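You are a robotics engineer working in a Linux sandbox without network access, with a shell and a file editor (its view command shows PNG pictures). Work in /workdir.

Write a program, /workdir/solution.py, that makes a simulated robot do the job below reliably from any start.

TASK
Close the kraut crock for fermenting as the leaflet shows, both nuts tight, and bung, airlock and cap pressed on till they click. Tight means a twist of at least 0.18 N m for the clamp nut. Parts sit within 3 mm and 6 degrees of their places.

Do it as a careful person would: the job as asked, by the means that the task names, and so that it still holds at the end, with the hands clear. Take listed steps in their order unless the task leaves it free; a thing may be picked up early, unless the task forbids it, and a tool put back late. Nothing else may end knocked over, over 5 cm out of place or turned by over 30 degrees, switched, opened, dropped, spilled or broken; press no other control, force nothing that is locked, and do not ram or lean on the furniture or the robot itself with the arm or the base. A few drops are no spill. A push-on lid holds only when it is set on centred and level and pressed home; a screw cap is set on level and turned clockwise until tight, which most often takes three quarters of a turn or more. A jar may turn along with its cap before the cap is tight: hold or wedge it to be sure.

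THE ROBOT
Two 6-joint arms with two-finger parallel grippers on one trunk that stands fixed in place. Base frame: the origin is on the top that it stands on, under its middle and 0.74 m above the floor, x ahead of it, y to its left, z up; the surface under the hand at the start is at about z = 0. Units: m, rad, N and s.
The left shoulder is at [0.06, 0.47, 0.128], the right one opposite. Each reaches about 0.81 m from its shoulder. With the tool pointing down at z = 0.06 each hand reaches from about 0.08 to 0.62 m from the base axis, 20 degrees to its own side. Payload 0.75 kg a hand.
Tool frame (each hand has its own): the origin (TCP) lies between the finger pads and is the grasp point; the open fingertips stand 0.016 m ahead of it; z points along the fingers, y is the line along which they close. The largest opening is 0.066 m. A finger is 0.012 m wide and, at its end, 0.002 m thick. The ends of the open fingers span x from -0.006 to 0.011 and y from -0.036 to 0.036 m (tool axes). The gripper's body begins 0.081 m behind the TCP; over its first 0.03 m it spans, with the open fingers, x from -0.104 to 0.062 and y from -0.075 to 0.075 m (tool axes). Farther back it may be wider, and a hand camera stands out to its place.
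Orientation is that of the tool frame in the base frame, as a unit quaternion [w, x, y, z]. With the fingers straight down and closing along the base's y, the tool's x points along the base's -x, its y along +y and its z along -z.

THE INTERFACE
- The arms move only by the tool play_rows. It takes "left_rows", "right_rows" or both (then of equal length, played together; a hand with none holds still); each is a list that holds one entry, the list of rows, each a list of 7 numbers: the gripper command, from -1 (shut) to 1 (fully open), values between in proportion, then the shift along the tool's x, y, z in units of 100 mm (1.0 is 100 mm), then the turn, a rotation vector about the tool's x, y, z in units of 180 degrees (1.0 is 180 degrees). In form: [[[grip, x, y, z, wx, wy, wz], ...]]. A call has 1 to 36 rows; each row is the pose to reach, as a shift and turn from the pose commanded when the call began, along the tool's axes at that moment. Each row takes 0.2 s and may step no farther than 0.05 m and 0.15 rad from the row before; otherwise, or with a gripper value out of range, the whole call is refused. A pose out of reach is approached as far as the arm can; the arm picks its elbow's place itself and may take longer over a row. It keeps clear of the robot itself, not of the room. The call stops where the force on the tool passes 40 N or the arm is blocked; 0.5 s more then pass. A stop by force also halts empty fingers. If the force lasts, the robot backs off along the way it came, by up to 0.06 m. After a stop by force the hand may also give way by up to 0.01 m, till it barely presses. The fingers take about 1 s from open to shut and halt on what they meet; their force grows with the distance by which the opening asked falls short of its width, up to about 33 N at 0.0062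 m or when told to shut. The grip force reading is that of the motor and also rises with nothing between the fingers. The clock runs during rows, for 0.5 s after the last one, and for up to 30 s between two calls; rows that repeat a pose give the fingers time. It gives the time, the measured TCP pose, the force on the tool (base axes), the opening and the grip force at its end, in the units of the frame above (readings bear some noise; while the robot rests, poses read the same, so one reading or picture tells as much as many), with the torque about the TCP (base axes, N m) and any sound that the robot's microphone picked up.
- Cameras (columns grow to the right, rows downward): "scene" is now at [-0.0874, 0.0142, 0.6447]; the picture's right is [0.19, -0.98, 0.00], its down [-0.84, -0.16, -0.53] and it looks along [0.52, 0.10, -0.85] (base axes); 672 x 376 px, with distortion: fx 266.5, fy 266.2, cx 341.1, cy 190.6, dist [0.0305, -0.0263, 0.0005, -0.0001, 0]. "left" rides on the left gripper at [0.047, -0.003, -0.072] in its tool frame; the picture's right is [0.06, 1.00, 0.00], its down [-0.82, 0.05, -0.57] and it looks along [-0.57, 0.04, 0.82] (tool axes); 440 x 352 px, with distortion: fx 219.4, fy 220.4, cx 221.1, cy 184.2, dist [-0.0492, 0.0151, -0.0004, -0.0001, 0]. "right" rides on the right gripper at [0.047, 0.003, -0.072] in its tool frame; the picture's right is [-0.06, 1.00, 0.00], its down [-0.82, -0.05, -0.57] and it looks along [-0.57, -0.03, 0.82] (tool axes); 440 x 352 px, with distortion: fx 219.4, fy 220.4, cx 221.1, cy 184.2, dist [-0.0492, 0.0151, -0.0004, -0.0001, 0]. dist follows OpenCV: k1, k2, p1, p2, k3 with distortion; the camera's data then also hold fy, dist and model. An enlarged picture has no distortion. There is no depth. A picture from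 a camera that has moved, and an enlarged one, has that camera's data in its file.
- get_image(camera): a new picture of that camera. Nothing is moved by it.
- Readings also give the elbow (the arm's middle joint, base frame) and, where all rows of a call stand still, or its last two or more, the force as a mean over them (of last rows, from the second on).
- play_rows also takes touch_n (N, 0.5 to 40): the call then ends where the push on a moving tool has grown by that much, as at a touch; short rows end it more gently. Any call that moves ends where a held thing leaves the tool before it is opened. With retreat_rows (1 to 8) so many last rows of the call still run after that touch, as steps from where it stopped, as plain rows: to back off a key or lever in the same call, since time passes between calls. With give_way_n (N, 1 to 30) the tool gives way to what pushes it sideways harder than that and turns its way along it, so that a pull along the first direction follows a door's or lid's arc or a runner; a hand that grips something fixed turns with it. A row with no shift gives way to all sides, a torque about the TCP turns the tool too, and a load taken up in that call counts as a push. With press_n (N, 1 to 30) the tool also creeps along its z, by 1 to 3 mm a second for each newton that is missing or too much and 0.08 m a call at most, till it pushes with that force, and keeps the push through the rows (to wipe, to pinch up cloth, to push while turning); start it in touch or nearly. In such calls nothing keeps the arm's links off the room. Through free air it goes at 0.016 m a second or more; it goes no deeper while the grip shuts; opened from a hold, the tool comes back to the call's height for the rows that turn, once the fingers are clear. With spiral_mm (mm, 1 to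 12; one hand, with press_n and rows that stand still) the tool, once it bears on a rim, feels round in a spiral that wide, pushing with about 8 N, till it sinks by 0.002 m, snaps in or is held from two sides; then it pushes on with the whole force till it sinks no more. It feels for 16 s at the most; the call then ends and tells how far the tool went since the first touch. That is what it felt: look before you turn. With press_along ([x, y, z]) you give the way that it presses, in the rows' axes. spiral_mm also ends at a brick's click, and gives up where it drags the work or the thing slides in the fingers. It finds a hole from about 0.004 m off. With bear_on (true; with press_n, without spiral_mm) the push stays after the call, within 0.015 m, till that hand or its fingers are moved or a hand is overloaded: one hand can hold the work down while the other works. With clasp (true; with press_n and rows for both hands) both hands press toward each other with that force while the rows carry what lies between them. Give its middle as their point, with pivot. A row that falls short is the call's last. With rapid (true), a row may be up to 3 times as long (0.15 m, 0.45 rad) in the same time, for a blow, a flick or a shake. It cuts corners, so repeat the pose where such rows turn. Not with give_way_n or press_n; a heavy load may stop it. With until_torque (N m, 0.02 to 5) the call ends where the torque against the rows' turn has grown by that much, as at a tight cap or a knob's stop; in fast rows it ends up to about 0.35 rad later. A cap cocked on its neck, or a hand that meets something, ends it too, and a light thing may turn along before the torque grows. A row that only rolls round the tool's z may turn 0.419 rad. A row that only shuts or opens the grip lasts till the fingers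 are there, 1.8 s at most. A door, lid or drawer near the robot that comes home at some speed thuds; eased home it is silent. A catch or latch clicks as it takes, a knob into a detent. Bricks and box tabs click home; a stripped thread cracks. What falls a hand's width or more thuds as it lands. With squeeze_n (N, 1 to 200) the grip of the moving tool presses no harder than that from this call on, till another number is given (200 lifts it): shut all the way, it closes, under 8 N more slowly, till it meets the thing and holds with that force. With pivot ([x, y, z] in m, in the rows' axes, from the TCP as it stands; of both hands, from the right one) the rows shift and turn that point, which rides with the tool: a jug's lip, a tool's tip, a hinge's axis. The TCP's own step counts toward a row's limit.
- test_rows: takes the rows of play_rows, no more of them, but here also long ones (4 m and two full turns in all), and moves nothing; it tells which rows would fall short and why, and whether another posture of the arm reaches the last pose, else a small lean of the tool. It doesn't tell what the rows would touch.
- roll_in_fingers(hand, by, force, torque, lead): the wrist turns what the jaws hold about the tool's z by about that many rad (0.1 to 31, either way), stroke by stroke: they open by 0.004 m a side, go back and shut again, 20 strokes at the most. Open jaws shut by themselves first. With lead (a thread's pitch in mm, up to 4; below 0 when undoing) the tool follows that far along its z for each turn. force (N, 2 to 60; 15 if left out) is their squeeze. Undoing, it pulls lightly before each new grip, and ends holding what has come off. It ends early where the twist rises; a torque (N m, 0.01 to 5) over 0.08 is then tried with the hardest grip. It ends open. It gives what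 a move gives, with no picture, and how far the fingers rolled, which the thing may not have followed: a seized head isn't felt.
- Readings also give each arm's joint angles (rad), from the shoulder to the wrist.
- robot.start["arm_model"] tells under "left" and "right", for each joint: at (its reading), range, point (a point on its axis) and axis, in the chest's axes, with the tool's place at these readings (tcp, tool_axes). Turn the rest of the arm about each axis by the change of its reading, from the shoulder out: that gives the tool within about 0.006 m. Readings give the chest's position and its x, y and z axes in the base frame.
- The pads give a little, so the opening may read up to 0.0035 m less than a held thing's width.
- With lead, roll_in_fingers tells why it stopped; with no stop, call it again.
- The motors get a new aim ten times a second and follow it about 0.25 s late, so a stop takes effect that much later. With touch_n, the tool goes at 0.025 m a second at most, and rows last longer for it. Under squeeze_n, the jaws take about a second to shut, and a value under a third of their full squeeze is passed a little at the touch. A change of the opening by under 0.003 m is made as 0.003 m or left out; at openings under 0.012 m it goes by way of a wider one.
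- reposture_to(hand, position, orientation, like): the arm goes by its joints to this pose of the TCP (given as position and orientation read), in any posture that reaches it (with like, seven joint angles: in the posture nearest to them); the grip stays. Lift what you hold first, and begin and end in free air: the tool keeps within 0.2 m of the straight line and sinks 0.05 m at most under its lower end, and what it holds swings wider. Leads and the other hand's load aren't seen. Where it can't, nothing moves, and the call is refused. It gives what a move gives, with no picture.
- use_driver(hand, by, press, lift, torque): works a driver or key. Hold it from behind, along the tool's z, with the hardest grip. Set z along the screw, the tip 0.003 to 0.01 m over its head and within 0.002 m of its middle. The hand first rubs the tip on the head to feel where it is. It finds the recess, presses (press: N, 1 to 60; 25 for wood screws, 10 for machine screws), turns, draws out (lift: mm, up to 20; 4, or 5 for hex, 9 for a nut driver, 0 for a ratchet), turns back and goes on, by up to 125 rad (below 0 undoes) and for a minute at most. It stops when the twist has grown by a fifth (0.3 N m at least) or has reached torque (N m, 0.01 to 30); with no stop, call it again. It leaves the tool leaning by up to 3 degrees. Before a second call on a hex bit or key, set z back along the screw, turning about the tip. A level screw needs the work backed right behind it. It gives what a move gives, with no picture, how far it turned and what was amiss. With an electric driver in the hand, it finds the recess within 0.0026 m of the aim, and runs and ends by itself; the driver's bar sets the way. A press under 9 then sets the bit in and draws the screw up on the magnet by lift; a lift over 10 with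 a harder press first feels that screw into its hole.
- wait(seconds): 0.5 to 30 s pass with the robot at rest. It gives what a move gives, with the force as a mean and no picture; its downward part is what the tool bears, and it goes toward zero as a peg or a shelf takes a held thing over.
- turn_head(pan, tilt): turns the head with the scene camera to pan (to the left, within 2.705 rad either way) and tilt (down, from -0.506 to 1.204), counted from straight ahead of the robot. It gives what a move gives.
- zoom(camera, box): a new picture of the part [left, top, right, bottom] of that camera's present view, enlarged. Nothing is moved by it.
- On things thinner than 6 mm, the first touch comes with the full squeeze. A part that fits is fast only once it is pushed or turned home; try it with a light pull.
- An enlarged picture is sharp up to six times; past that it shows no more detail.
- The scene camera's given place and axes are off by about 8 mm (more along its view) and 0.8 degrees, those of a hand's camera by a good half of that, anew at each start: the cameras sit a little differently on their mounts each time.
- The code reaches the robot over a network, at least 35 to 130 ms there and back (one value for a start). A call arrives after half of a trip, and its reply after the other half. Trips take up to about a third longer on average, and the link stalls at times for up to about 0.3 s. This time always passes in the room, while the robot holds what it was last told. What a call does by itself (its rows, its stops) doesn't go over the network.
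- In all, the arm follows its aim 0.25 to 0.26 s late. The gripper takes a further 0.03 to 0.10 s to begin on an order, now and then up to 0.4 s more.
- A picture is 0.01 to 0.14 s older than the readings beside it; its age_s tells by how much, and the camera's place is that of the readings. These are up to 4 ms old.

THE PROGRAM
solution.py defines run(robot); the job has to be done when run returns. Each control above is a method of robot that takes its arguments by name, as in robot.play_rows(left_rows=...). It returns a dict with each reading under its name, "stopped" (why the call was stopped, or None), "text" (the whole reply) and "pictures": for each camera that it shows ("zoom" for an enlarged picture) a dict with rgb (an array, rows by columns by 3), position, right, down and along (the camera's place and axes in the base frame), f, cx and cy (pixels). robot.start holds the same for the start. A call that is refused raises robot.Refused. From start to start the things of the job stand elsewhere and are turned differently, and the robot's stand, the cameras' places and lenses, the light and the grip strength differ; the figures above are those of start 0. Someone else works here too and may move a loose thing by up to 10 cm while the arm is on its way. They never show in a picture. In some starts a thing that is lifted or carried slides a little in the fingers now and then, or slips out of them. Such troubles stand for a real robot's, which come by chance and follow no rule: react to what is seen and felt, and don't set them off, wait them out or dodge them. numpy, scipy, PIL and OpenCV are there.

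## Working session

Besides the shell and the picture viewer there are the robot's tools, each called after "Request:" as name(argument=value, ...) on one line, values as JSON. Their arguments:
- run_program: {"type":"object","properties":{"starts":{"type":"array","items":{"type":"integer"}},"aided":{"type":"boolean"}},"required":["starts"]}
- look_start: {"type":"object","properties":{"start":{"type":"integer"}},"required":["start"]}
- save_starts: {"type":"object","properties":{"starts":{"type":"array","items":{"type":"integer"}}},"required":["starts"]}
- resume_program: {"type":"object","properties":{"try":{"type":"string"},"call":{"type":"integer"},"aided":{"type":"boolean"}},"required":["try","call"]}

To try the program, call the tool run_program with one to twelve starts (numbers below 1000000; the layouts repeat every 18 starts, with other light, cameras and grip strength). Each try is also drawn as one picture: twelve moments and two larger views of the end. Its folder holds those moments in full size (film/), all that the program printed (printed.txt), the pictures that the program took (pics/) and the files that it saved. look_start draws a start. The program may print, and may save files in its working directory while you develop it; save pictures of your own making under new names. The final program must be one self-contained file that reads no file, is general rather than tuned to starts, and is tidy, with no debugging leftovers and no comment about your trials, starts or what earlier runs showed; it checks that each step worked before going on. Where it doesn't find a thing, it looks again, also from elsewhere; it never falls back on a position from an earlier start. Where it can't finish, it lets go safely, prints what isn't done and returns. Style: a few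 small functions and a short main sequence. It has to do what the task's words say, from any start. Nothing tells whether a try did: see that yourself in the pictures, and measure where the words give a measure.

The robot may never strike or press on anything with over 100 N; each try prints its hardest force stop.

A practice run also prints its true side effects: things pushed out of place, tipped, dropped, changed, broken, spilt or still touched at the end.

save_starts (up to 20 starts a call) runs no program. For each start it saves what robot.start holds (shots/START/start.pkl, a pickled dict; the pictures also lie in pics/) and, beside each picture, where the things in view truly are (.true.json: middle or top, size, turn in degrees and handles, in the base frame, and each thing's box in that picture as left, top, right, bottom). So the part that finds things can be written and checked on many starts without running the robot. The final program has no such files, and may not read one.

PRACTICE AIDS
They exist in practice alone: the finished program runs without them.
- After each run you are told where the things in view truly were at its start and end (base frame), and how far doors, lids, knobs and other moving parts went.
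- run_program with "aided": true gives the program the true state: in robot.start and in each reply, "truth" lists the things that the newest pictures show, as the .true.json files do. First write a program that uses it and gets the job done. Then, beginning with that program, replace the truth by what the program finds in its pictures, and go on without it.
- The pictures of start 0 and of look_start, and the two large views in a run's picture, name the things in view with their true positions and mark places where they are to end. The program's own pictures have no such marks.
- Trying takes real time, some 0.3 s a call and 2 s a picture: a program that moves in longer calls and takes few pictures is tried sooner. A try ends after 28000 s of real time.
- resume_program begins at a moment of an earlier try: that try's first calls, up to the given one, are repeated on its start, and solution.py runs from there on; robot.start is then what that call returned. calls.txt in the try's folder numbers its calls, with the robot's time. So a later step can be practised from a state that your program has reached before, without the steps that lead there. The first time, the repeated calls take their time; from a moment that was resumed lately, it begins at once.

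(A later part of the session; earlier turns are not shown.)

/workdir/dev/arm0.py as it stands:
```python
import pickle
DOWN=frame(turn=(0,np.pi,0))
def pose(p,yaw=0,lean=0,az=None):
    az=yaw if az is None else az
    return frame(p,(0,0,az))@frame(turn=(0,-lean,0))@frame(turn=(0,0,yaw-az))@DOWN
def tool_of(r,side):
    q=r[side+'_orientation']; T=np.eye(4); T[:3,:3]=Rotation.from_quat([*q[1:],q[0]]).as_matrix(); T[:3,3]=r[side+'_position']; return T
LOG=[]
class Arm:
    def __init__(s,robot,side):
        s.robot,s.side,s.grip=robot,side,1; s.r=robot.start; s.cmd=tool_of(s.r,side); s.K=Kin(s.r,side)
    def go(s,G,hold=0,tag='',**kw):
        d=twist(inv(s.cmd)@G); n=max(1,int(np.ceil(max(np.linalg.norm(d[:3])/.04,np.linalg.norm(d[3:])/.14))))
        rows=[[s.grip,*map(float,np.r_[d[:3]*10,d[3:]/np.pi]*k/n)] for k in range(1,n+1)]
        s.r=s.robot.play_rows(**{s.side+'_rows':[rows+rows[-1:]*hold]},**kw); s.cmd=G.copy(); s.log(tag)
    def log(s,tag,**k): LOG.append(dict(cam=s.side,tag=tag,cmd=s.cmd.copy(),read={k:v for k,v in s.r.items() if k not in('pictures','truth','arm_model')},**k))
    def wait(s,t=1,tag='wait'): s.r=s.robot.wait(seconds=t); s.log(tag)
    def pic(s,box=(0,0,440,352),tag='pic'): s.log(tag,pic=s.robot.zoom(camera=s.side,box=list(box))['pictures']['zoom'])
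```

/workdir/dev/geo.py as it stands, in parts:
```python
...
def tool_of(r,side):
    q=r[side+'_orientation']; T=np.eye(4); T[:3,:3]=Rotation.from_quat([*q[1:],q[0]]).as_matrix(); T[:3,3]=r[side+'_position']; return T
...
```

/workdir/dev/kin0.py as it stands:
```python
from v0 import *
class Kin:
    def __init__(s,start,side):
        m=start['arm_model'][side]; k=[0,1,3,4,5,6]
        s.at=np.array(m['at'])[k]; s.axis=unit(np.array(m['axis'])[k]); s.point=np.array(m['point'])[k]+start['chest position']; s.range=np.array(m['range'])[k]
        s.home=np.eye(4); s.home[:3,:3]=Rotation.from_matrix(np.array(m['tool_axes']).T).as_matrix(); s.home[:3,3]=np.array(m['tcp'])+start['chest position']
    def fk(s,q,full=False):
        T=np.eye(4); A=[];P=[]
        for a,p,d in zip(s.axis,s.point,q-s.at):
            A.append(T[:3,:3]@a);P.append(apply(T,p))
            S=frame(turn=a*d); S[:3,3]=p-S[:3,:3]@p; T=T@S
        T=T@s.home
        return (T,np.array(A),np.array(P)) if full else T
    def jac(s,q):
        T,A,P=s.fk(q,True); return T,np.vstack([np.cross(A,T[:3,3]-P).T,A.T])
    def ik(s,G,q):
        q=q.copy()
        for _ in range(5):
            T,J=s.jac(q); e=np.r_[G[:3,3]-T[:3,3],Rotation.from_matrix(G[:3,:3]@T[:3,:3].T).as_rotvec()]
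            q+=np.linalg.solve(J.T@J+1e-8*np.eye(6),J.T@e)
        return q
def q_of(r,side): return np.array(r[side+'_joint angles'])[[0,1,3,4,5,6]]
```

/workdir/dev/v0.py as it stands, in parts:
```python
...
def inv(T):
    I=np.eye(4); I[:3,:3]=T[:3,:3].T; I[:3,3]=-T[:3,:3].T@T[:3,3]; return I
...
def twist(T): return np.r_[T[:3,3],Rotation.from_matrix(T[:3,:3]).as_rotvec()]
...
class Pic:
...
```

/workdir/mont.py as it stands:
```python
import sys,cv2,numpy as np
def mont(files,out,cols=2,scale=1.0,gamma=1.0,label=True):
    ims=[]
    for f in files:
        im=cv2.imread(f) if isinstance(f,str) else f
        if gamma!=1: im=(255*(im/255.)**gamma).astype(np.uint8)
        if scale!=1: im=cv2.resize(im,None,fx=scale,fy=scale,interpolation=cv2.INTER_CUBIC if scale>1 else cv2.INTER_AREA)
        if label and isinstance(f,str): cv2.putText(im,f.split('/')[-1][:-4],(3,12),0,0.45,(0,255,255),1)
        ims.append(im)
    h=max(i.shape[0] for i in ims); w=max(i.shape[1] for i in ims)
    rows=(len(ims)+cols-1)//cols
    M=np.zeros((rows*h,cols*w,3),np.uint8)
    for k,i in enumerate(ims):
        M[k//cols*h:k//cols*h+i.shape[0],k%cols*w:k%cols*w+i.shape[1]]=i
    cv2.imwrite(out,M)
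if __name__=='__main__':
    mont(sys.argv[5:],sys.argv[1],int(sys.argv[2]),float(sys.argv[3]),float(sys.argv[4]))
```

```bash
cd /workdir && cat tmp/t8.py; cat tmp/t3.py; cat tmp/t2.py
```

```text
import sys; sys.path[:0]=['dev','.']
from geo import *; import pickle,functools
from mont import mont
np.set_printoptions(suppress=True,linewidth=200)
S=[pickle.load(open(f'shots/{s}/start.pkl','rb')) for s in range(18)]
MN={}
for side in('left','right'):
    X=np.array([twist(inv(tool_of(s,side))@Pic(s['pictures'][side]).T) for s in S]); print(side,X.mean(0),X.std(0)); MN[side]=nudge(X.mean(0))
L=pickle.load(open('runs/006_start0/log.pkl','rb'))[20:26]
V=[(Pic(l['pic']),'right',0,l['read']['right_grip_width']) for l in L]
k=0
for s in S:
    for side in('right','left'):
        V.append((Pic(undist(s['pictures'][side])),side,k,s[side+'_grip_width'])); k+=1
P0['finger'].update(xa=-2,xb=8,xa1=-9,xb1=10,xo1=12,yo1=20,yt=1.7)
keys='xa xb yt xa1 xo1 yo1 yi yi1'.split(); n=len(keys)
@functools.lru_cache(64)
def sh(v): return make('finger',**{k:P0['finger'][k]+d for k,d in zip(keys,v)})
def one(v,F,m):
    p,side,i,w=v; C=inv(nudge(m)@MN[side]); return (p,[(F[0],C@frame([0,w/2,0])),(F[1],C@frame([0,-w/2,0]))])
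def rot_about_cam(side,m): # translation in tool axes, turn about the camera
    c=frame(MN[side][:3,3]); return twist(frame(m[:3])@c@frame(turn=m[3:])@inv(c))
m=np.zeros((36,6)); d=np.zeros(n); sig=[.003]*3+[.005]*3
for rnd in range(4):
    F=sh(tuple(d))
    for i in range(36):
        W=[v for v in V if v[2]==i]
        m[i],info=fit(lambda x:[one(v,F,rot_about_cam(v[1],x)) for v in W],sig,[14,10,6,4,2,2] if rnd<2 else [3,2,2],m[i])
    print(np.round(m.mean(0)*1e3,2),np.round(m.std(0)*1e3,2))
    if rnd==3: break
    m-=m.mean(0)*(rnd>0)
    def scene(x): return [one(v,sh(tuple(x[:n])),rot_about_cam(v[1],m[v[2]]+x[n:n+6]*(v[2]==0))) for v in V]
    x,info=fit(scene,[3]*n+sig,[8,6,4,3,2,2],np.r_[d,np.zeros(6)]); d=x[:n]; m[0]+=x[n:]
    print({k:round(P0['finger'][k]+float(e),2) for k,e in zip(keys,d)},info['good'],np.round(m[:2]*1e3,1))
mont([overlay(*one(v,F,rot_about_cam(v[1],m[v[2]])),1,.5) for v in V[:12]],'tmp/a.png',4,.9)
import sys; sys.path[:0]=['dev','.']
from geo import *; from kin0 import *; import pickle
from scipy.optimize import least_squares
np.set_printoptions(suppress=True,linewidth=200)
st=pickle.load(open('shots/0/start.pkl','rb')); H=pickle.load(open('tmp/hand.pkl','rb'))
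for side in('left','right'):
    K=Kin(st,side); T,A,P=K.fk(np.zeros(6),True); print(np.round(P,4),np.round(A,3),np.round(T,4))
    D=[(q_of(l['read'],side),tool_of(l['read'],side),Pic(l['pic']).T,C,l) for l,C,i in H if l['cam']==side and l.get('tag') not in('seal','cap')]
    print('fk',np.round(np.abs([twist(inv(K.fk(q))@t) for q,t,*_ in D]).max(0)*1e3,2))
    M=np.mean([twist(inv(t)@c) for q,t,c,*_ in D],0); print('mount',M); M=nudge(M)
    def res(x,mode):
        R=[]
        for q,t,c,C,l in D:
            tool=c@inv(M); q=K.ik(tool,q); T,A,P=K.fk(q,True)
            lever=np.cross(np.array([.3*(P[1]+P[2])/2,]).sum(0)*0+T[:3,3]-P,[0,0,-1]); g=(lever*A).sum(1)
            dq=x[:6]+(x[12:18]*g if mode>0 else 0)
            Tt=K.fk(q+dq)
            if mode>1: Tt=nudge(x[18:24])@Tt
            e=twist(inv(Tt@nudge(x[6:12]))@C@inv(M)); R.append(e*([1e3]*3+[57.3*4]*3))
        return np.r_[np.ravel(R),x[6:9]/.004,x[9:12]/.008,x[:6]/.2,x[12:18]/.3,x[18:]/.02]
    for mode in(0,1,2):
        s=least_squares(res,np.zeros(24),args=(mode,),loss='soft_l1'); r=s.fun[:6*len(D)].reshape(-1,6)
        print(side,mode,np.round(np.degrees(s.x[:6]),2),np.round(s.x[6:9]*1e3,1),np.round(np.degrees(s.x[9:12]),2),np.round(np.degrees(s.x[12:18]),1),np.round(s.x[18:],4),'rms',np.round(r.std(0)/[1,1,1,4,4,4],2))
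import sys; sys.path[:0]=['dev','.']
from geo import *; import pickle,time,json
from mont import mont
np.set_printoptions(suppress=True,linewidth=200)
TR=[true_pose(t) for t in json.load(open('shots/0/pics/000_scene.true.json'))['things'] if 'leaflet' not in t['name']]
SH={n:make(n) for n in P0}
L=pickle.load(open('runs/005_start0/log.pkl','rb'))[1:29]
L=[l for i,l in enumerate(L) if i not in(13,14,22,23)]
L+=[l for l in pickle.load(open('runs/004_start0/log.pkl','rb'))[1::3]]
L+=[l for l in pickle.load(open('runs/006_start0/log.pkl','rb'))[28::2]]
out=[];ims=[]
for l in L:
    p=Pic(undist(l['pic'])); B=dark(p); tool=tool_of(l['read'],l['cam'])
    M=inv(tool)@p.T
    # coarse: chamfer search over rotation
    g=np.sqrt((cv2.Sobel(p.lab,-1,1,0)**2+cv2.Sobel(p.lab,-1,0,1)**2).sum(2)); g=np.minimum(g,60); g[B]=0
    g=cv2.GaussianBlur(g,(0,0),1.5)-cv2.GaussianBlur(g,(0,0),8)
    th=[(SH[n],inv(p.T)@T) for n,T in TR]; D=depth_map(p,th)
    P=np.vstack([apply(T,s.points[visible(p,s,T,D)]) for s,T in th]); P=apply(M,P)[::3]
    rng=np.random.default_rng(0); best=[]
    X=rng.normal(size=(4000,6))*([.004]*3+[.045]*3)
    for rep in range(4):
        sc=np.array([sample(g,p.px(apply(inv(nudge(x)@M),P))[None]).mean() for x in X]); X=X[np.argsort(-sc)[:40]]
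        if rep<3: X=np.vstack([X,np.repeat(X,25,0)+rng.normal(size=(1000,6))*np.array([.002]*3+[.012]*3)*.6**rep])
    scene=lambda x:[(p,[(SH[n],inv(tool@nudge(x)@M)@T) for n,T in TR])]
    x,info=fit(scene,[.01]*3+[.08]*3,[6,4,3,2,2],X[0],block=lambda p:B)
    R=tool[:3,:3]
    print(l['cam'][0],l.get('tag','')[:5].ljust(5),np.round(l['read'][l['cam']+'_joint angles'],2),'tool',np.round(x[:3]*1e3,1),np.round(np.degrees(x[3:]),1),'base',np.round(R@x[:3]*1e3,1),np.round(np.degrees(R@x[3:]),1),round(info['good'],2))
    out.append((l,tool@nudge(x)@M,info)); ims.append(overlay(*scene(x)[0],scale=1))
pickle.dump(out,open('tmp/hand.pkl','wb'))
mont(ims,'tmp/a.png',7,.6)
```

```bash
cd /workdir && python3 - <<'E'
import json,glob,numpy as np,cv2
import sys; sys.path[:0]=['dev','.']
from mont import mont
ims=[]
ALL={}
for s in range(18):
    T={}
    for f in glob.glob(f'shots/{s}/pics/*.true.json'):
        for t in json.load(open(f))['things']: T[(t['name'],tuple(t['centre']))]=t
    ALL[s]=list(T.values())
    im=np.full((330,400,3),255,np.uint8)
    def px(x,y): return (int(200-y*310),int(300-x*310))
    for sy in(.47,-.47):
        cv2.circle(im,px(.06,sy),int(.57*310),(220,220,220),1); cv2.circle(im,px(.06,sy),15,(0,0,0),1)
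    cv2.circle(im,px(0,0),10,(0,0,0),-1)
    for t in T.values():
        n=t['name'].split()[-1]; c=t['centre']; a=np.radians(t['yaw']); sx,sy=t['size'][:2]
        col=dict(crock=(30,60,120),grid=(150,150,150),stone=(80,80,80),seal=(0,80,220),lid=(90,170,220),nut=(255,80,0),bung=(0,0,0),cup=(220,200,0),bell=(0,0,255),cap=(0,200,230),holder=(20,40,60),leaflet=(0,160,0)).get(n,(255,0,255))
        if n in('stone','cup','holder','leaflet','crock','lid'):
            R=np.array([[np.cos(a),-np.sin(a)],[np.sin(a),np.cos(a)]]); w=.017 if n in('crock','lid') else sy/2
            P=np.array([[-sx/2,-w],[sx/2,-w],[sx/2,w],[-sx/2,w]])@R.T+c[:2]
            cv2.polylines(im,[np.array([px(*p) for p in P])],True,col,1)
            if n=='cup': cv2.line(im,px(*c[:2]),px(*(c[:2]+R[:,0]*.06)),col,2)
        if n not in('stone','cup','holder','leaflet'): cv2.circle(im,px(*c[:2]),int(sy/2*310),col,2 if n in('seal','crock','lid','grid') else -1)
    cv2.putText(im,f'{s} n={len(T)}',(5,15),0,.5,(0,0,0),1); cv2.rectangle(im,(0,0),(399,329),(0,0,0),1); ims.append(im)
import pickle; pickle.dump(ALL,open('tmp/layouts.pkl','wb'))
mont(ims,'tmp/a.png',5,1)
E
python3 mont.py tmp/b.png 3 1 1 runs/002_start0/pics/00[4-8]_zoom.png
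```

```text
(no output)
```

View /workdir/tmp/a.png

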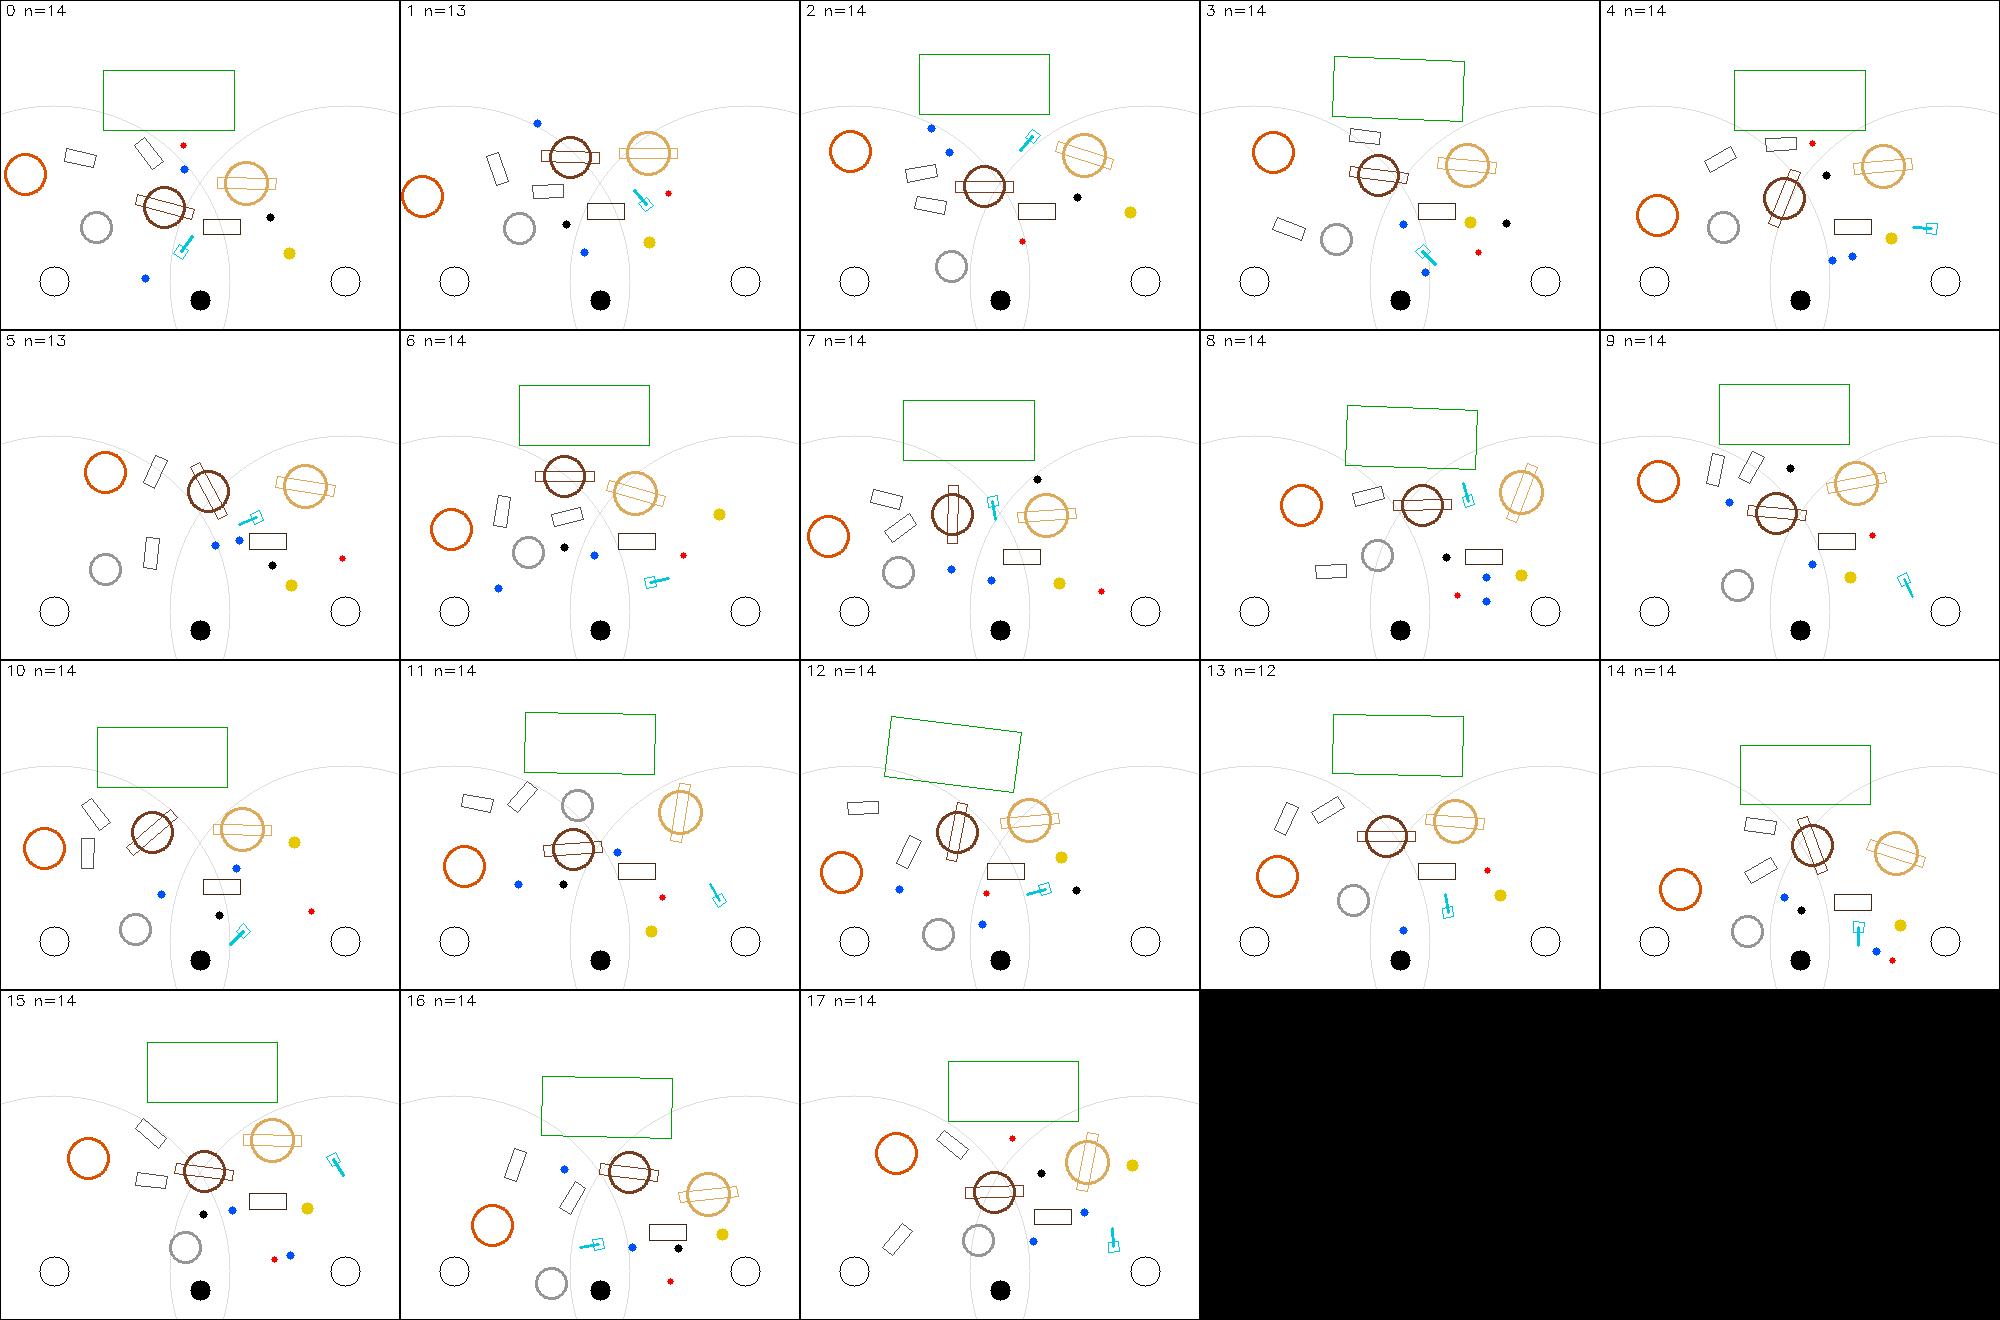

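View /workdir/tmp/b.png

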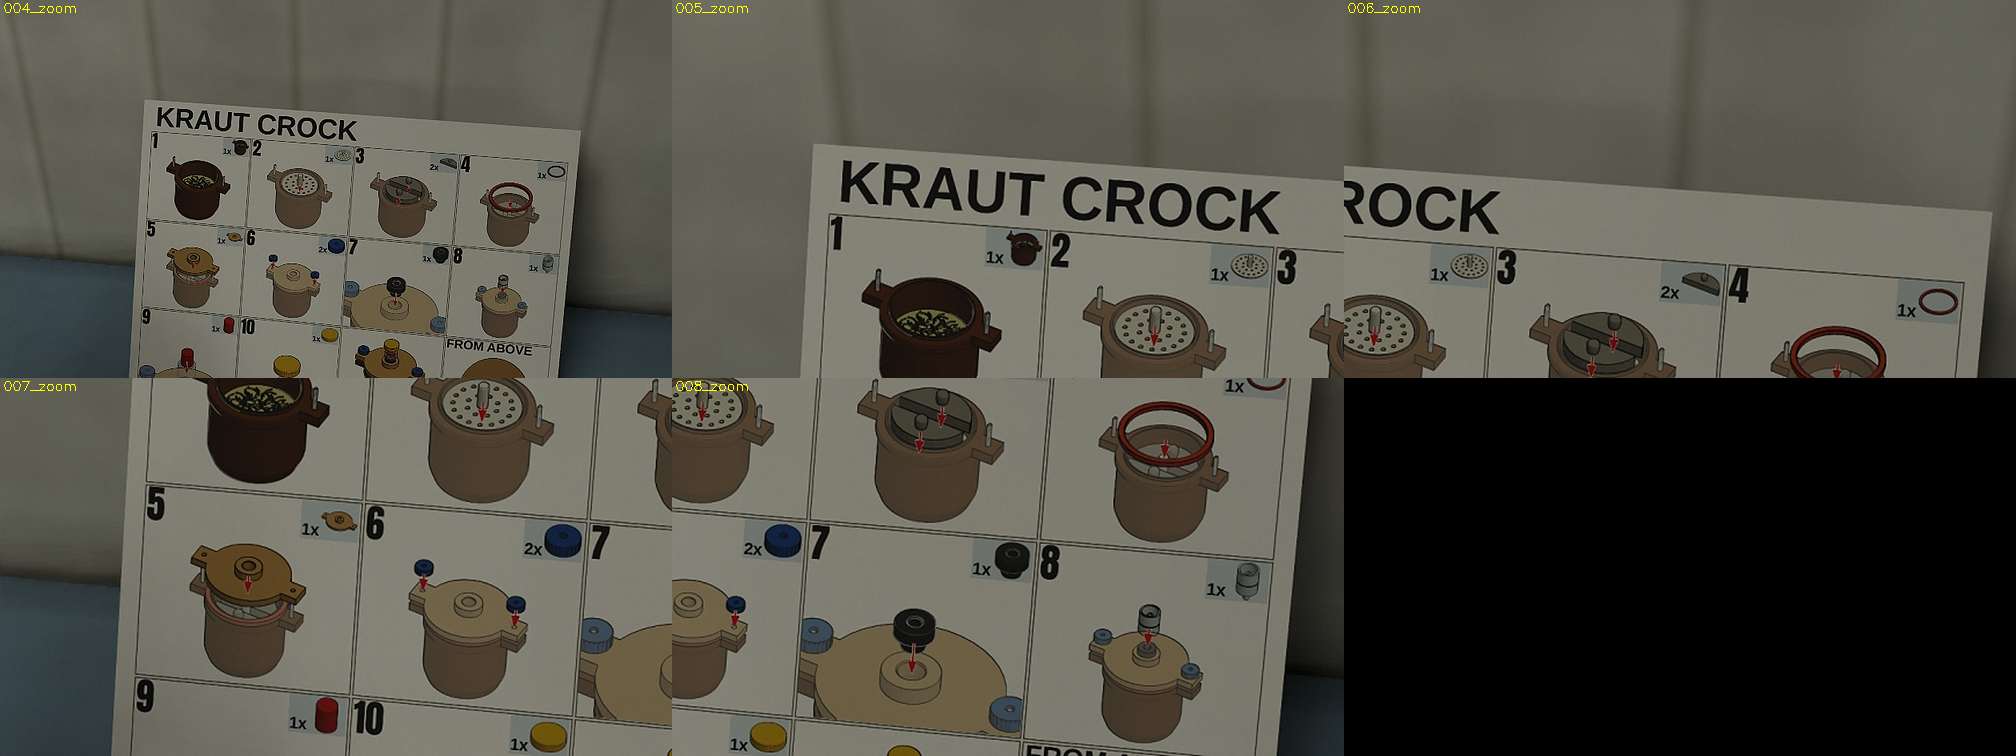

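```bash
cd /workdir && cat dev/v0.py > solution.py && tail -n +2 dev/kin0.py >> solution.py && cat dev/arm0.py >> solution.py && cat >> solution.py <<'E'
import re
def run(robot):
    R=Arm(robot,'right'); L=Arm(robot,'left')
    L.go(pose((0.30,0.47,0.25))); R.go(pose((0.30,-0.47,0.25)))
    out=[]
    def scan(poses):
        rows=[[1,*map(float,twist(inv(R.cmd)@G)*([10]*3+[1/np.pi]*3))] for G in poses]
        try: t=robot.test_rows(right_rows=[rows])['text']
        except robot.Refused as e: t='REFUSED '+str(e)
        out.append((poses,t)); return t
    def azim(p): return np.arctan2(p[1]+.47,p[0]-.06)
    for z,lean in((.02,0),(.2,0),(.02,.5),(.02,-.4)):
        print('z',z,'lean',lean)
        for y in np.arange(-.36,.13,.04):
            xs=np.arange(.24,-.11,-.01)
            t=scan([pose((x,y,z),azim((x,y)),lean) for x in xs])
            m=re.search(r'row ([^(]*)\((.{0,60})',t)
            print(round(y,2), (round(xs[int(re.search(r'\d+',m[1])[0])-1],2),m[1][:40],m[2][:50]) if m else t[:60])
    pickle.dump(out,open('scan.pkl','wb'))
E
```

```text
(no output)
```

Request:
run_program(starts=[0])

```text
start 0: the program ran to its end; ended at 10 s after 54 calls; force stops 0; side effects: none; picture: runs/011_start0/film.png
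truly, at the start (base frame, m): kraut crock middle [0.299, 0.114, 0.075], turned -105.0 degrees; pressing grid middle [0.235, 0.333, 0.019], turned 171.0 degrees; weight stone middle [0.457, 0.386, 0.016], turned -103.0 degrees; weight stone middle [0.472, 0.165, 0.016], turned 37.0 degrees; rubber seal middle [0.405, 0.564, 0.004], turned 166.0 degrees; crock lid middle [0.376, -0.151, 0.013], turned -91.0 degrees; airlock bell middle [0.497, 0.054, 0.015], turned -60.0 degrees; clamp nut middle [0.069, 0.177, 0.008], turned -13.0 degrees; clamp nut middle [0.422, 0.051, 0.008], turned 4.0 degrees; rubber bung middle [0.267, -0.229, 0.012], turned -174.0 degrees; airlock cup middle [0.155, 0.061, 0.017], turned -36.0 degrees; dust cap middle [0.149, -0.288, 0.006], turned -39.0 degrees; airlock holder middle [0.235, -0.07, 0.012], turned -90.0 degrees; kraut crock leaflet middle [0.644, 0.1, 0.133], turned -90.0 degrees
truly, at the end (base frame, m): kraut crock middle [0.299, 0.114, 0.075], turned -105.0 degrees; pressing grid middle [0.235, 0.333, 0.019], turned 171.0 degrees; weight stone middle [0.457, 0.386, 0.016], turned -103.0 degrees; weight stone middle [0.472, 0.165, 0.016], turned 37.0 degrees; rubber seal middle [0.405, 0.564, 0.004], turned 166.0 degrees; crock lid middle [0.376, -0.151, 0.013], turned -91.0 degrees; airlock bell middle [0.497, 0.054, 0.015], turned -60.0 degrees; clamp nut middle [0.069, 0.177, 0.008], turned -13.0 degrees; clamp nut middle [0.422, 0.051, 0.008], turned 4.0 degrees; rubber bung middle [0.267, -0.229, 0.012], turned -174.0 degrees; airlock cup middle [0.155, 0.061, 0.017], turned -36.0 degrees; dust cap middle [0.149, -0.288, 0.006], turned -39.0 degrees
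d meet the robot's body; short")
-0.12 (np.float64(0.13), '12, 13, 14, 15, 16, 17, 18, 19, 20, 21, ', "row 12: the arm would meet the robot's body; short")
-0.08 (np.float64(0.14), '11, 12, 13, 14, 15, 16, 17, 18, 19, 20, ', "row 11: the arm would meet the robot's body; short")
-0.04 (np.float64(0.15), '10, 11, 12, 13, 14, 15, 16, 17, 18, 19, ', "row 10: the arm would meet the robot's body; short")
-0.0 (np.float64(0.16), '9, 10, 11, 12, 13, 14, 15, 16, 17, 18, 1', "row 9: the arm would meet the robot's body; short ")
0.04 (np.float64(0.17), '8, 9, 10, 11, 12, 13, 14, 15, 16, 17, 18', "row 8: the arm would meet the robot's body; short ")
0.08 (np.float64(0.18), '7, 8, 9, 10, 11, 12, 13, 14, 15, 16, 17,', "row 7: the arm would meet the robot's body; short ")
0.12 (np.float64(0.19), '6, 7, 8, 9, 10, 11, 12, 13, 14, 15, 16, ', "row 6: the arm would meet the robot's body; short ")
z 0.02 lean -0.4
-0.36 (np.float64(0.08), '17, 18, 19, 20, 21, 22, 23, 24, 25, 26, ', "row 17: the arm would meet the robot's body; short")
-0.32 (np.float64(0.09), '16, 17, 18, 19, 20, 21, 22, 23, 24, 25, ', "row 16: the arm would meet the robot's body; short")
-0.28 (np.float64(0.1), '15, 16, 17, 18, 19, 20, 21, 22, 23, 24, ', "row 15: the arm would meet the robot's body; short")
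-0.24 (np.float64(0.11), '14, 15, 16, 17, 18, 19, 20, 21, 22, 23, ', "row 14: the arm would meet the robot's body; short")
-0.2 (np.float64(0.12), '13, 14, 15, 16, 17, 18, 19, 20, 21, 22, ', "row 13: the arm would meet the robot's body; short")
-0.16 (np.float64(0.13), '12, 13, 14, 15, 16, 17, 18, 19, 20, 21, ', "row 12: the arm would meet the robot's body; short")
-0.12 (np.float64(0.13), '12, 13, 14, 15, 16, 17, 18, 19, 20, 21, ', "row 12: the arm would meet the robot's body; short")
-0.08 (np.float64(0.14), '11, 12, 13, 14, 15, 16, 17, 18, 19, 20, ', "row 11: the arm would meet the robot's body; short")
-0.04 (np.float64(0.15), '10, 11, 12, 13, 14, 15, 16, 17, 18, 19, ', "row 10: the arm would meet the robot's body; short")
-0.0 (np.float64(0.16), '9, 10, 11, 12, 13, 14, 15, 16, 17, 18, 1', "row 9: the arm would meet the robot's body; short ")
0.04 (np.float64(0.24), '1, 2, 3, 4, 5, 6, 7, 8, 9, 10, 11, 12, 1', 'row 1: joint 2 at its end (1 is at the shoulder); ')
0.08 (np.float64(0.24), '1, 2, 3, 4, 5, 6, 7, 8, 9, 10, 11, 12, 1', 'row 1: the arm is stretched; short by 0.064 m and ')
0.12 (np.float64(0.24), '1, 2, 3, 4, 5, 6, 7, 8, 9, 10, 11, 12, 1', 'row 1: the arm is stretched; short by 0.106 m and ')
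```

```bash
cd /workdir && cut -c1-34 runs/011_start0/printed.txt | sed 's/np.float64//' | paste -sd' ' | sed 's/z 0/\nz 0/g' | sed -E "s/, '[0-9, ]*//g"; python3 - <<'E'
import pickle
o=pickle.load(open('/workdir/runs/011_start0/scan.pkl','rb'))
print(o[0][1]); print(o[28][1])
E
```

```text
z 0.02 lean 0 -0.36 ((0.13)-0.32 ((0.09)-0.28 ((0.1)-0.24 ((0.11)-0.2 ((0.12)-0.16 ((0.13)-0.12 ((0.13)-0.08 ((0.14)-0.04 ((0.15)-0.0 ((0.16).04 ((0.17).08 ((0.18).12 ((0.24)
z 0.2 lean 0 -0.36 ((0.08)-0.32 ((0.09)-0.28 ((0.1)-0.24 ((0.11)-0.2 ((0.12)-0.16 ((0.13)-0.12 ((0.14)-0.08 ((0.15)-0.04 ((0.15)-0.0 ((0.16).04 ((0.17).08 ((0.24).12 ((0.24)
z 0.02 lean 0.5 -0.36 ((0.24)-0.32 ((0.2)-0.28 ((0.1)-0.24 ((0.11)-0.2 ((0.12)-0.16 ((0.13)-0.12 ((0.13)-0.08 ((0.14)-0.04 ((0.15)-0.0 ((0.16).04 ((0.17).08 ((0.18).12 ((0.19)
z 0.02 lean -0.4 -0.36 ((0.08)-0.32 ((0.09)-0.28 ((0.1)-0.24 ((0.11)-0.2 ((0.12)-0.16 ((0.13)-0.12 ((0.13)-0.08 ((0.14)-0.04 ((0.15)-0.0 ((0.16).04 ((0.24).08 ((0.24).12 ((0.24)
right hand would fall short: row 12, 13, 14, 15, 16, 17, 18, 19, 20, 21, 22, 23, 24, 25, 26, 27, 28, 29, 30, 31, 32, 33, 34, 35 (row 12: the arm would meet the robot's body; short by 0.01 m and 0.07 rad; no clear posture reaches the last pose from here)
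right hand would fall short: row 15, 16, 17, 18, 19, 20, 21, 22, 23, 24, 25, 26, 27, 28, 29, 30, 31, 32, 33, 34, 35 (row 15: the arm would meet the robot's body; short by 0.008 m and 0.035 rad; no clear posture reaches the last pose from here)
```

```bash
cd /workdir
rm -f tmp/a.png; python3 - <<'E'
import sys; sys.path[:0]=['dev','.']
from geo import *; import pickle
from mont import mont
np.set_printoptions(suppress=True,linewidth=200,precision=4)
S=[pickle.load(open(f'shots/{s}/start.pkl','rb')) for s in range(18)]
for side in('left','right'):
    X=np.array([twist(inv(tool_of(s,side))@Pic(s['pictures'][side]).T) for s in S]); print(side,X.mean(0),X.std(0))
print({k:v for k,v in S[1]['pictures']['left'].items() if k!='rgb'})
print(np.array([s['arm_model']['left']['point'][1]+s['chest position'] for s in S]).std(0), np.array([s['pictures']['scene']['position'] for s in S]).std(0))
L=pickle.load(open('runs/006_start0/log.pkl','rb'))[20:26]
print([l['read']['right_grip_width'] for l in L])
mont([l['pic']['rgb'][...,::-1].copy() for l in L],'tmp/a.png',3,1.3,.45)
E
```

```text
left [ 0.0474 -0.003  -0.0705 -0.4907 -0.4608  1.4595] [0.0003 0.0004 0.0002 0.0013 0.0011 0.0011]
right [ 0.0472  0.003  -0.0718 -0.4687 -0.4978  1.5744] [0.0006 0.0005 0.0002 0.0012 0.0015 0.0009]
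{'position': array([0.2301, 0.2176, 0.3787]), 'right': array([-0.0585,  0.9982,  0.0093]), 'down': array([0.8207, 0.0428, 0.5699]), 'along': array([ 0.5684,  0.0409, -0.8217]), 'f': 219.4, 'cx': 221.1, 'cy': 184.2, 'fy': 220.4, 'dist': array([-0.0492,  0.0151, -0.0004, -0.0001,  0.    ]), 'model': 'radial', 'age_s': 0.045}
[0.     0.     0.     0.0001 0.0001 0.0001] [0.0038 0.0112 0.0042]
[0.0655, 0.0655, 0.0326, 0.0326, 0.0166, 0.0166]
```

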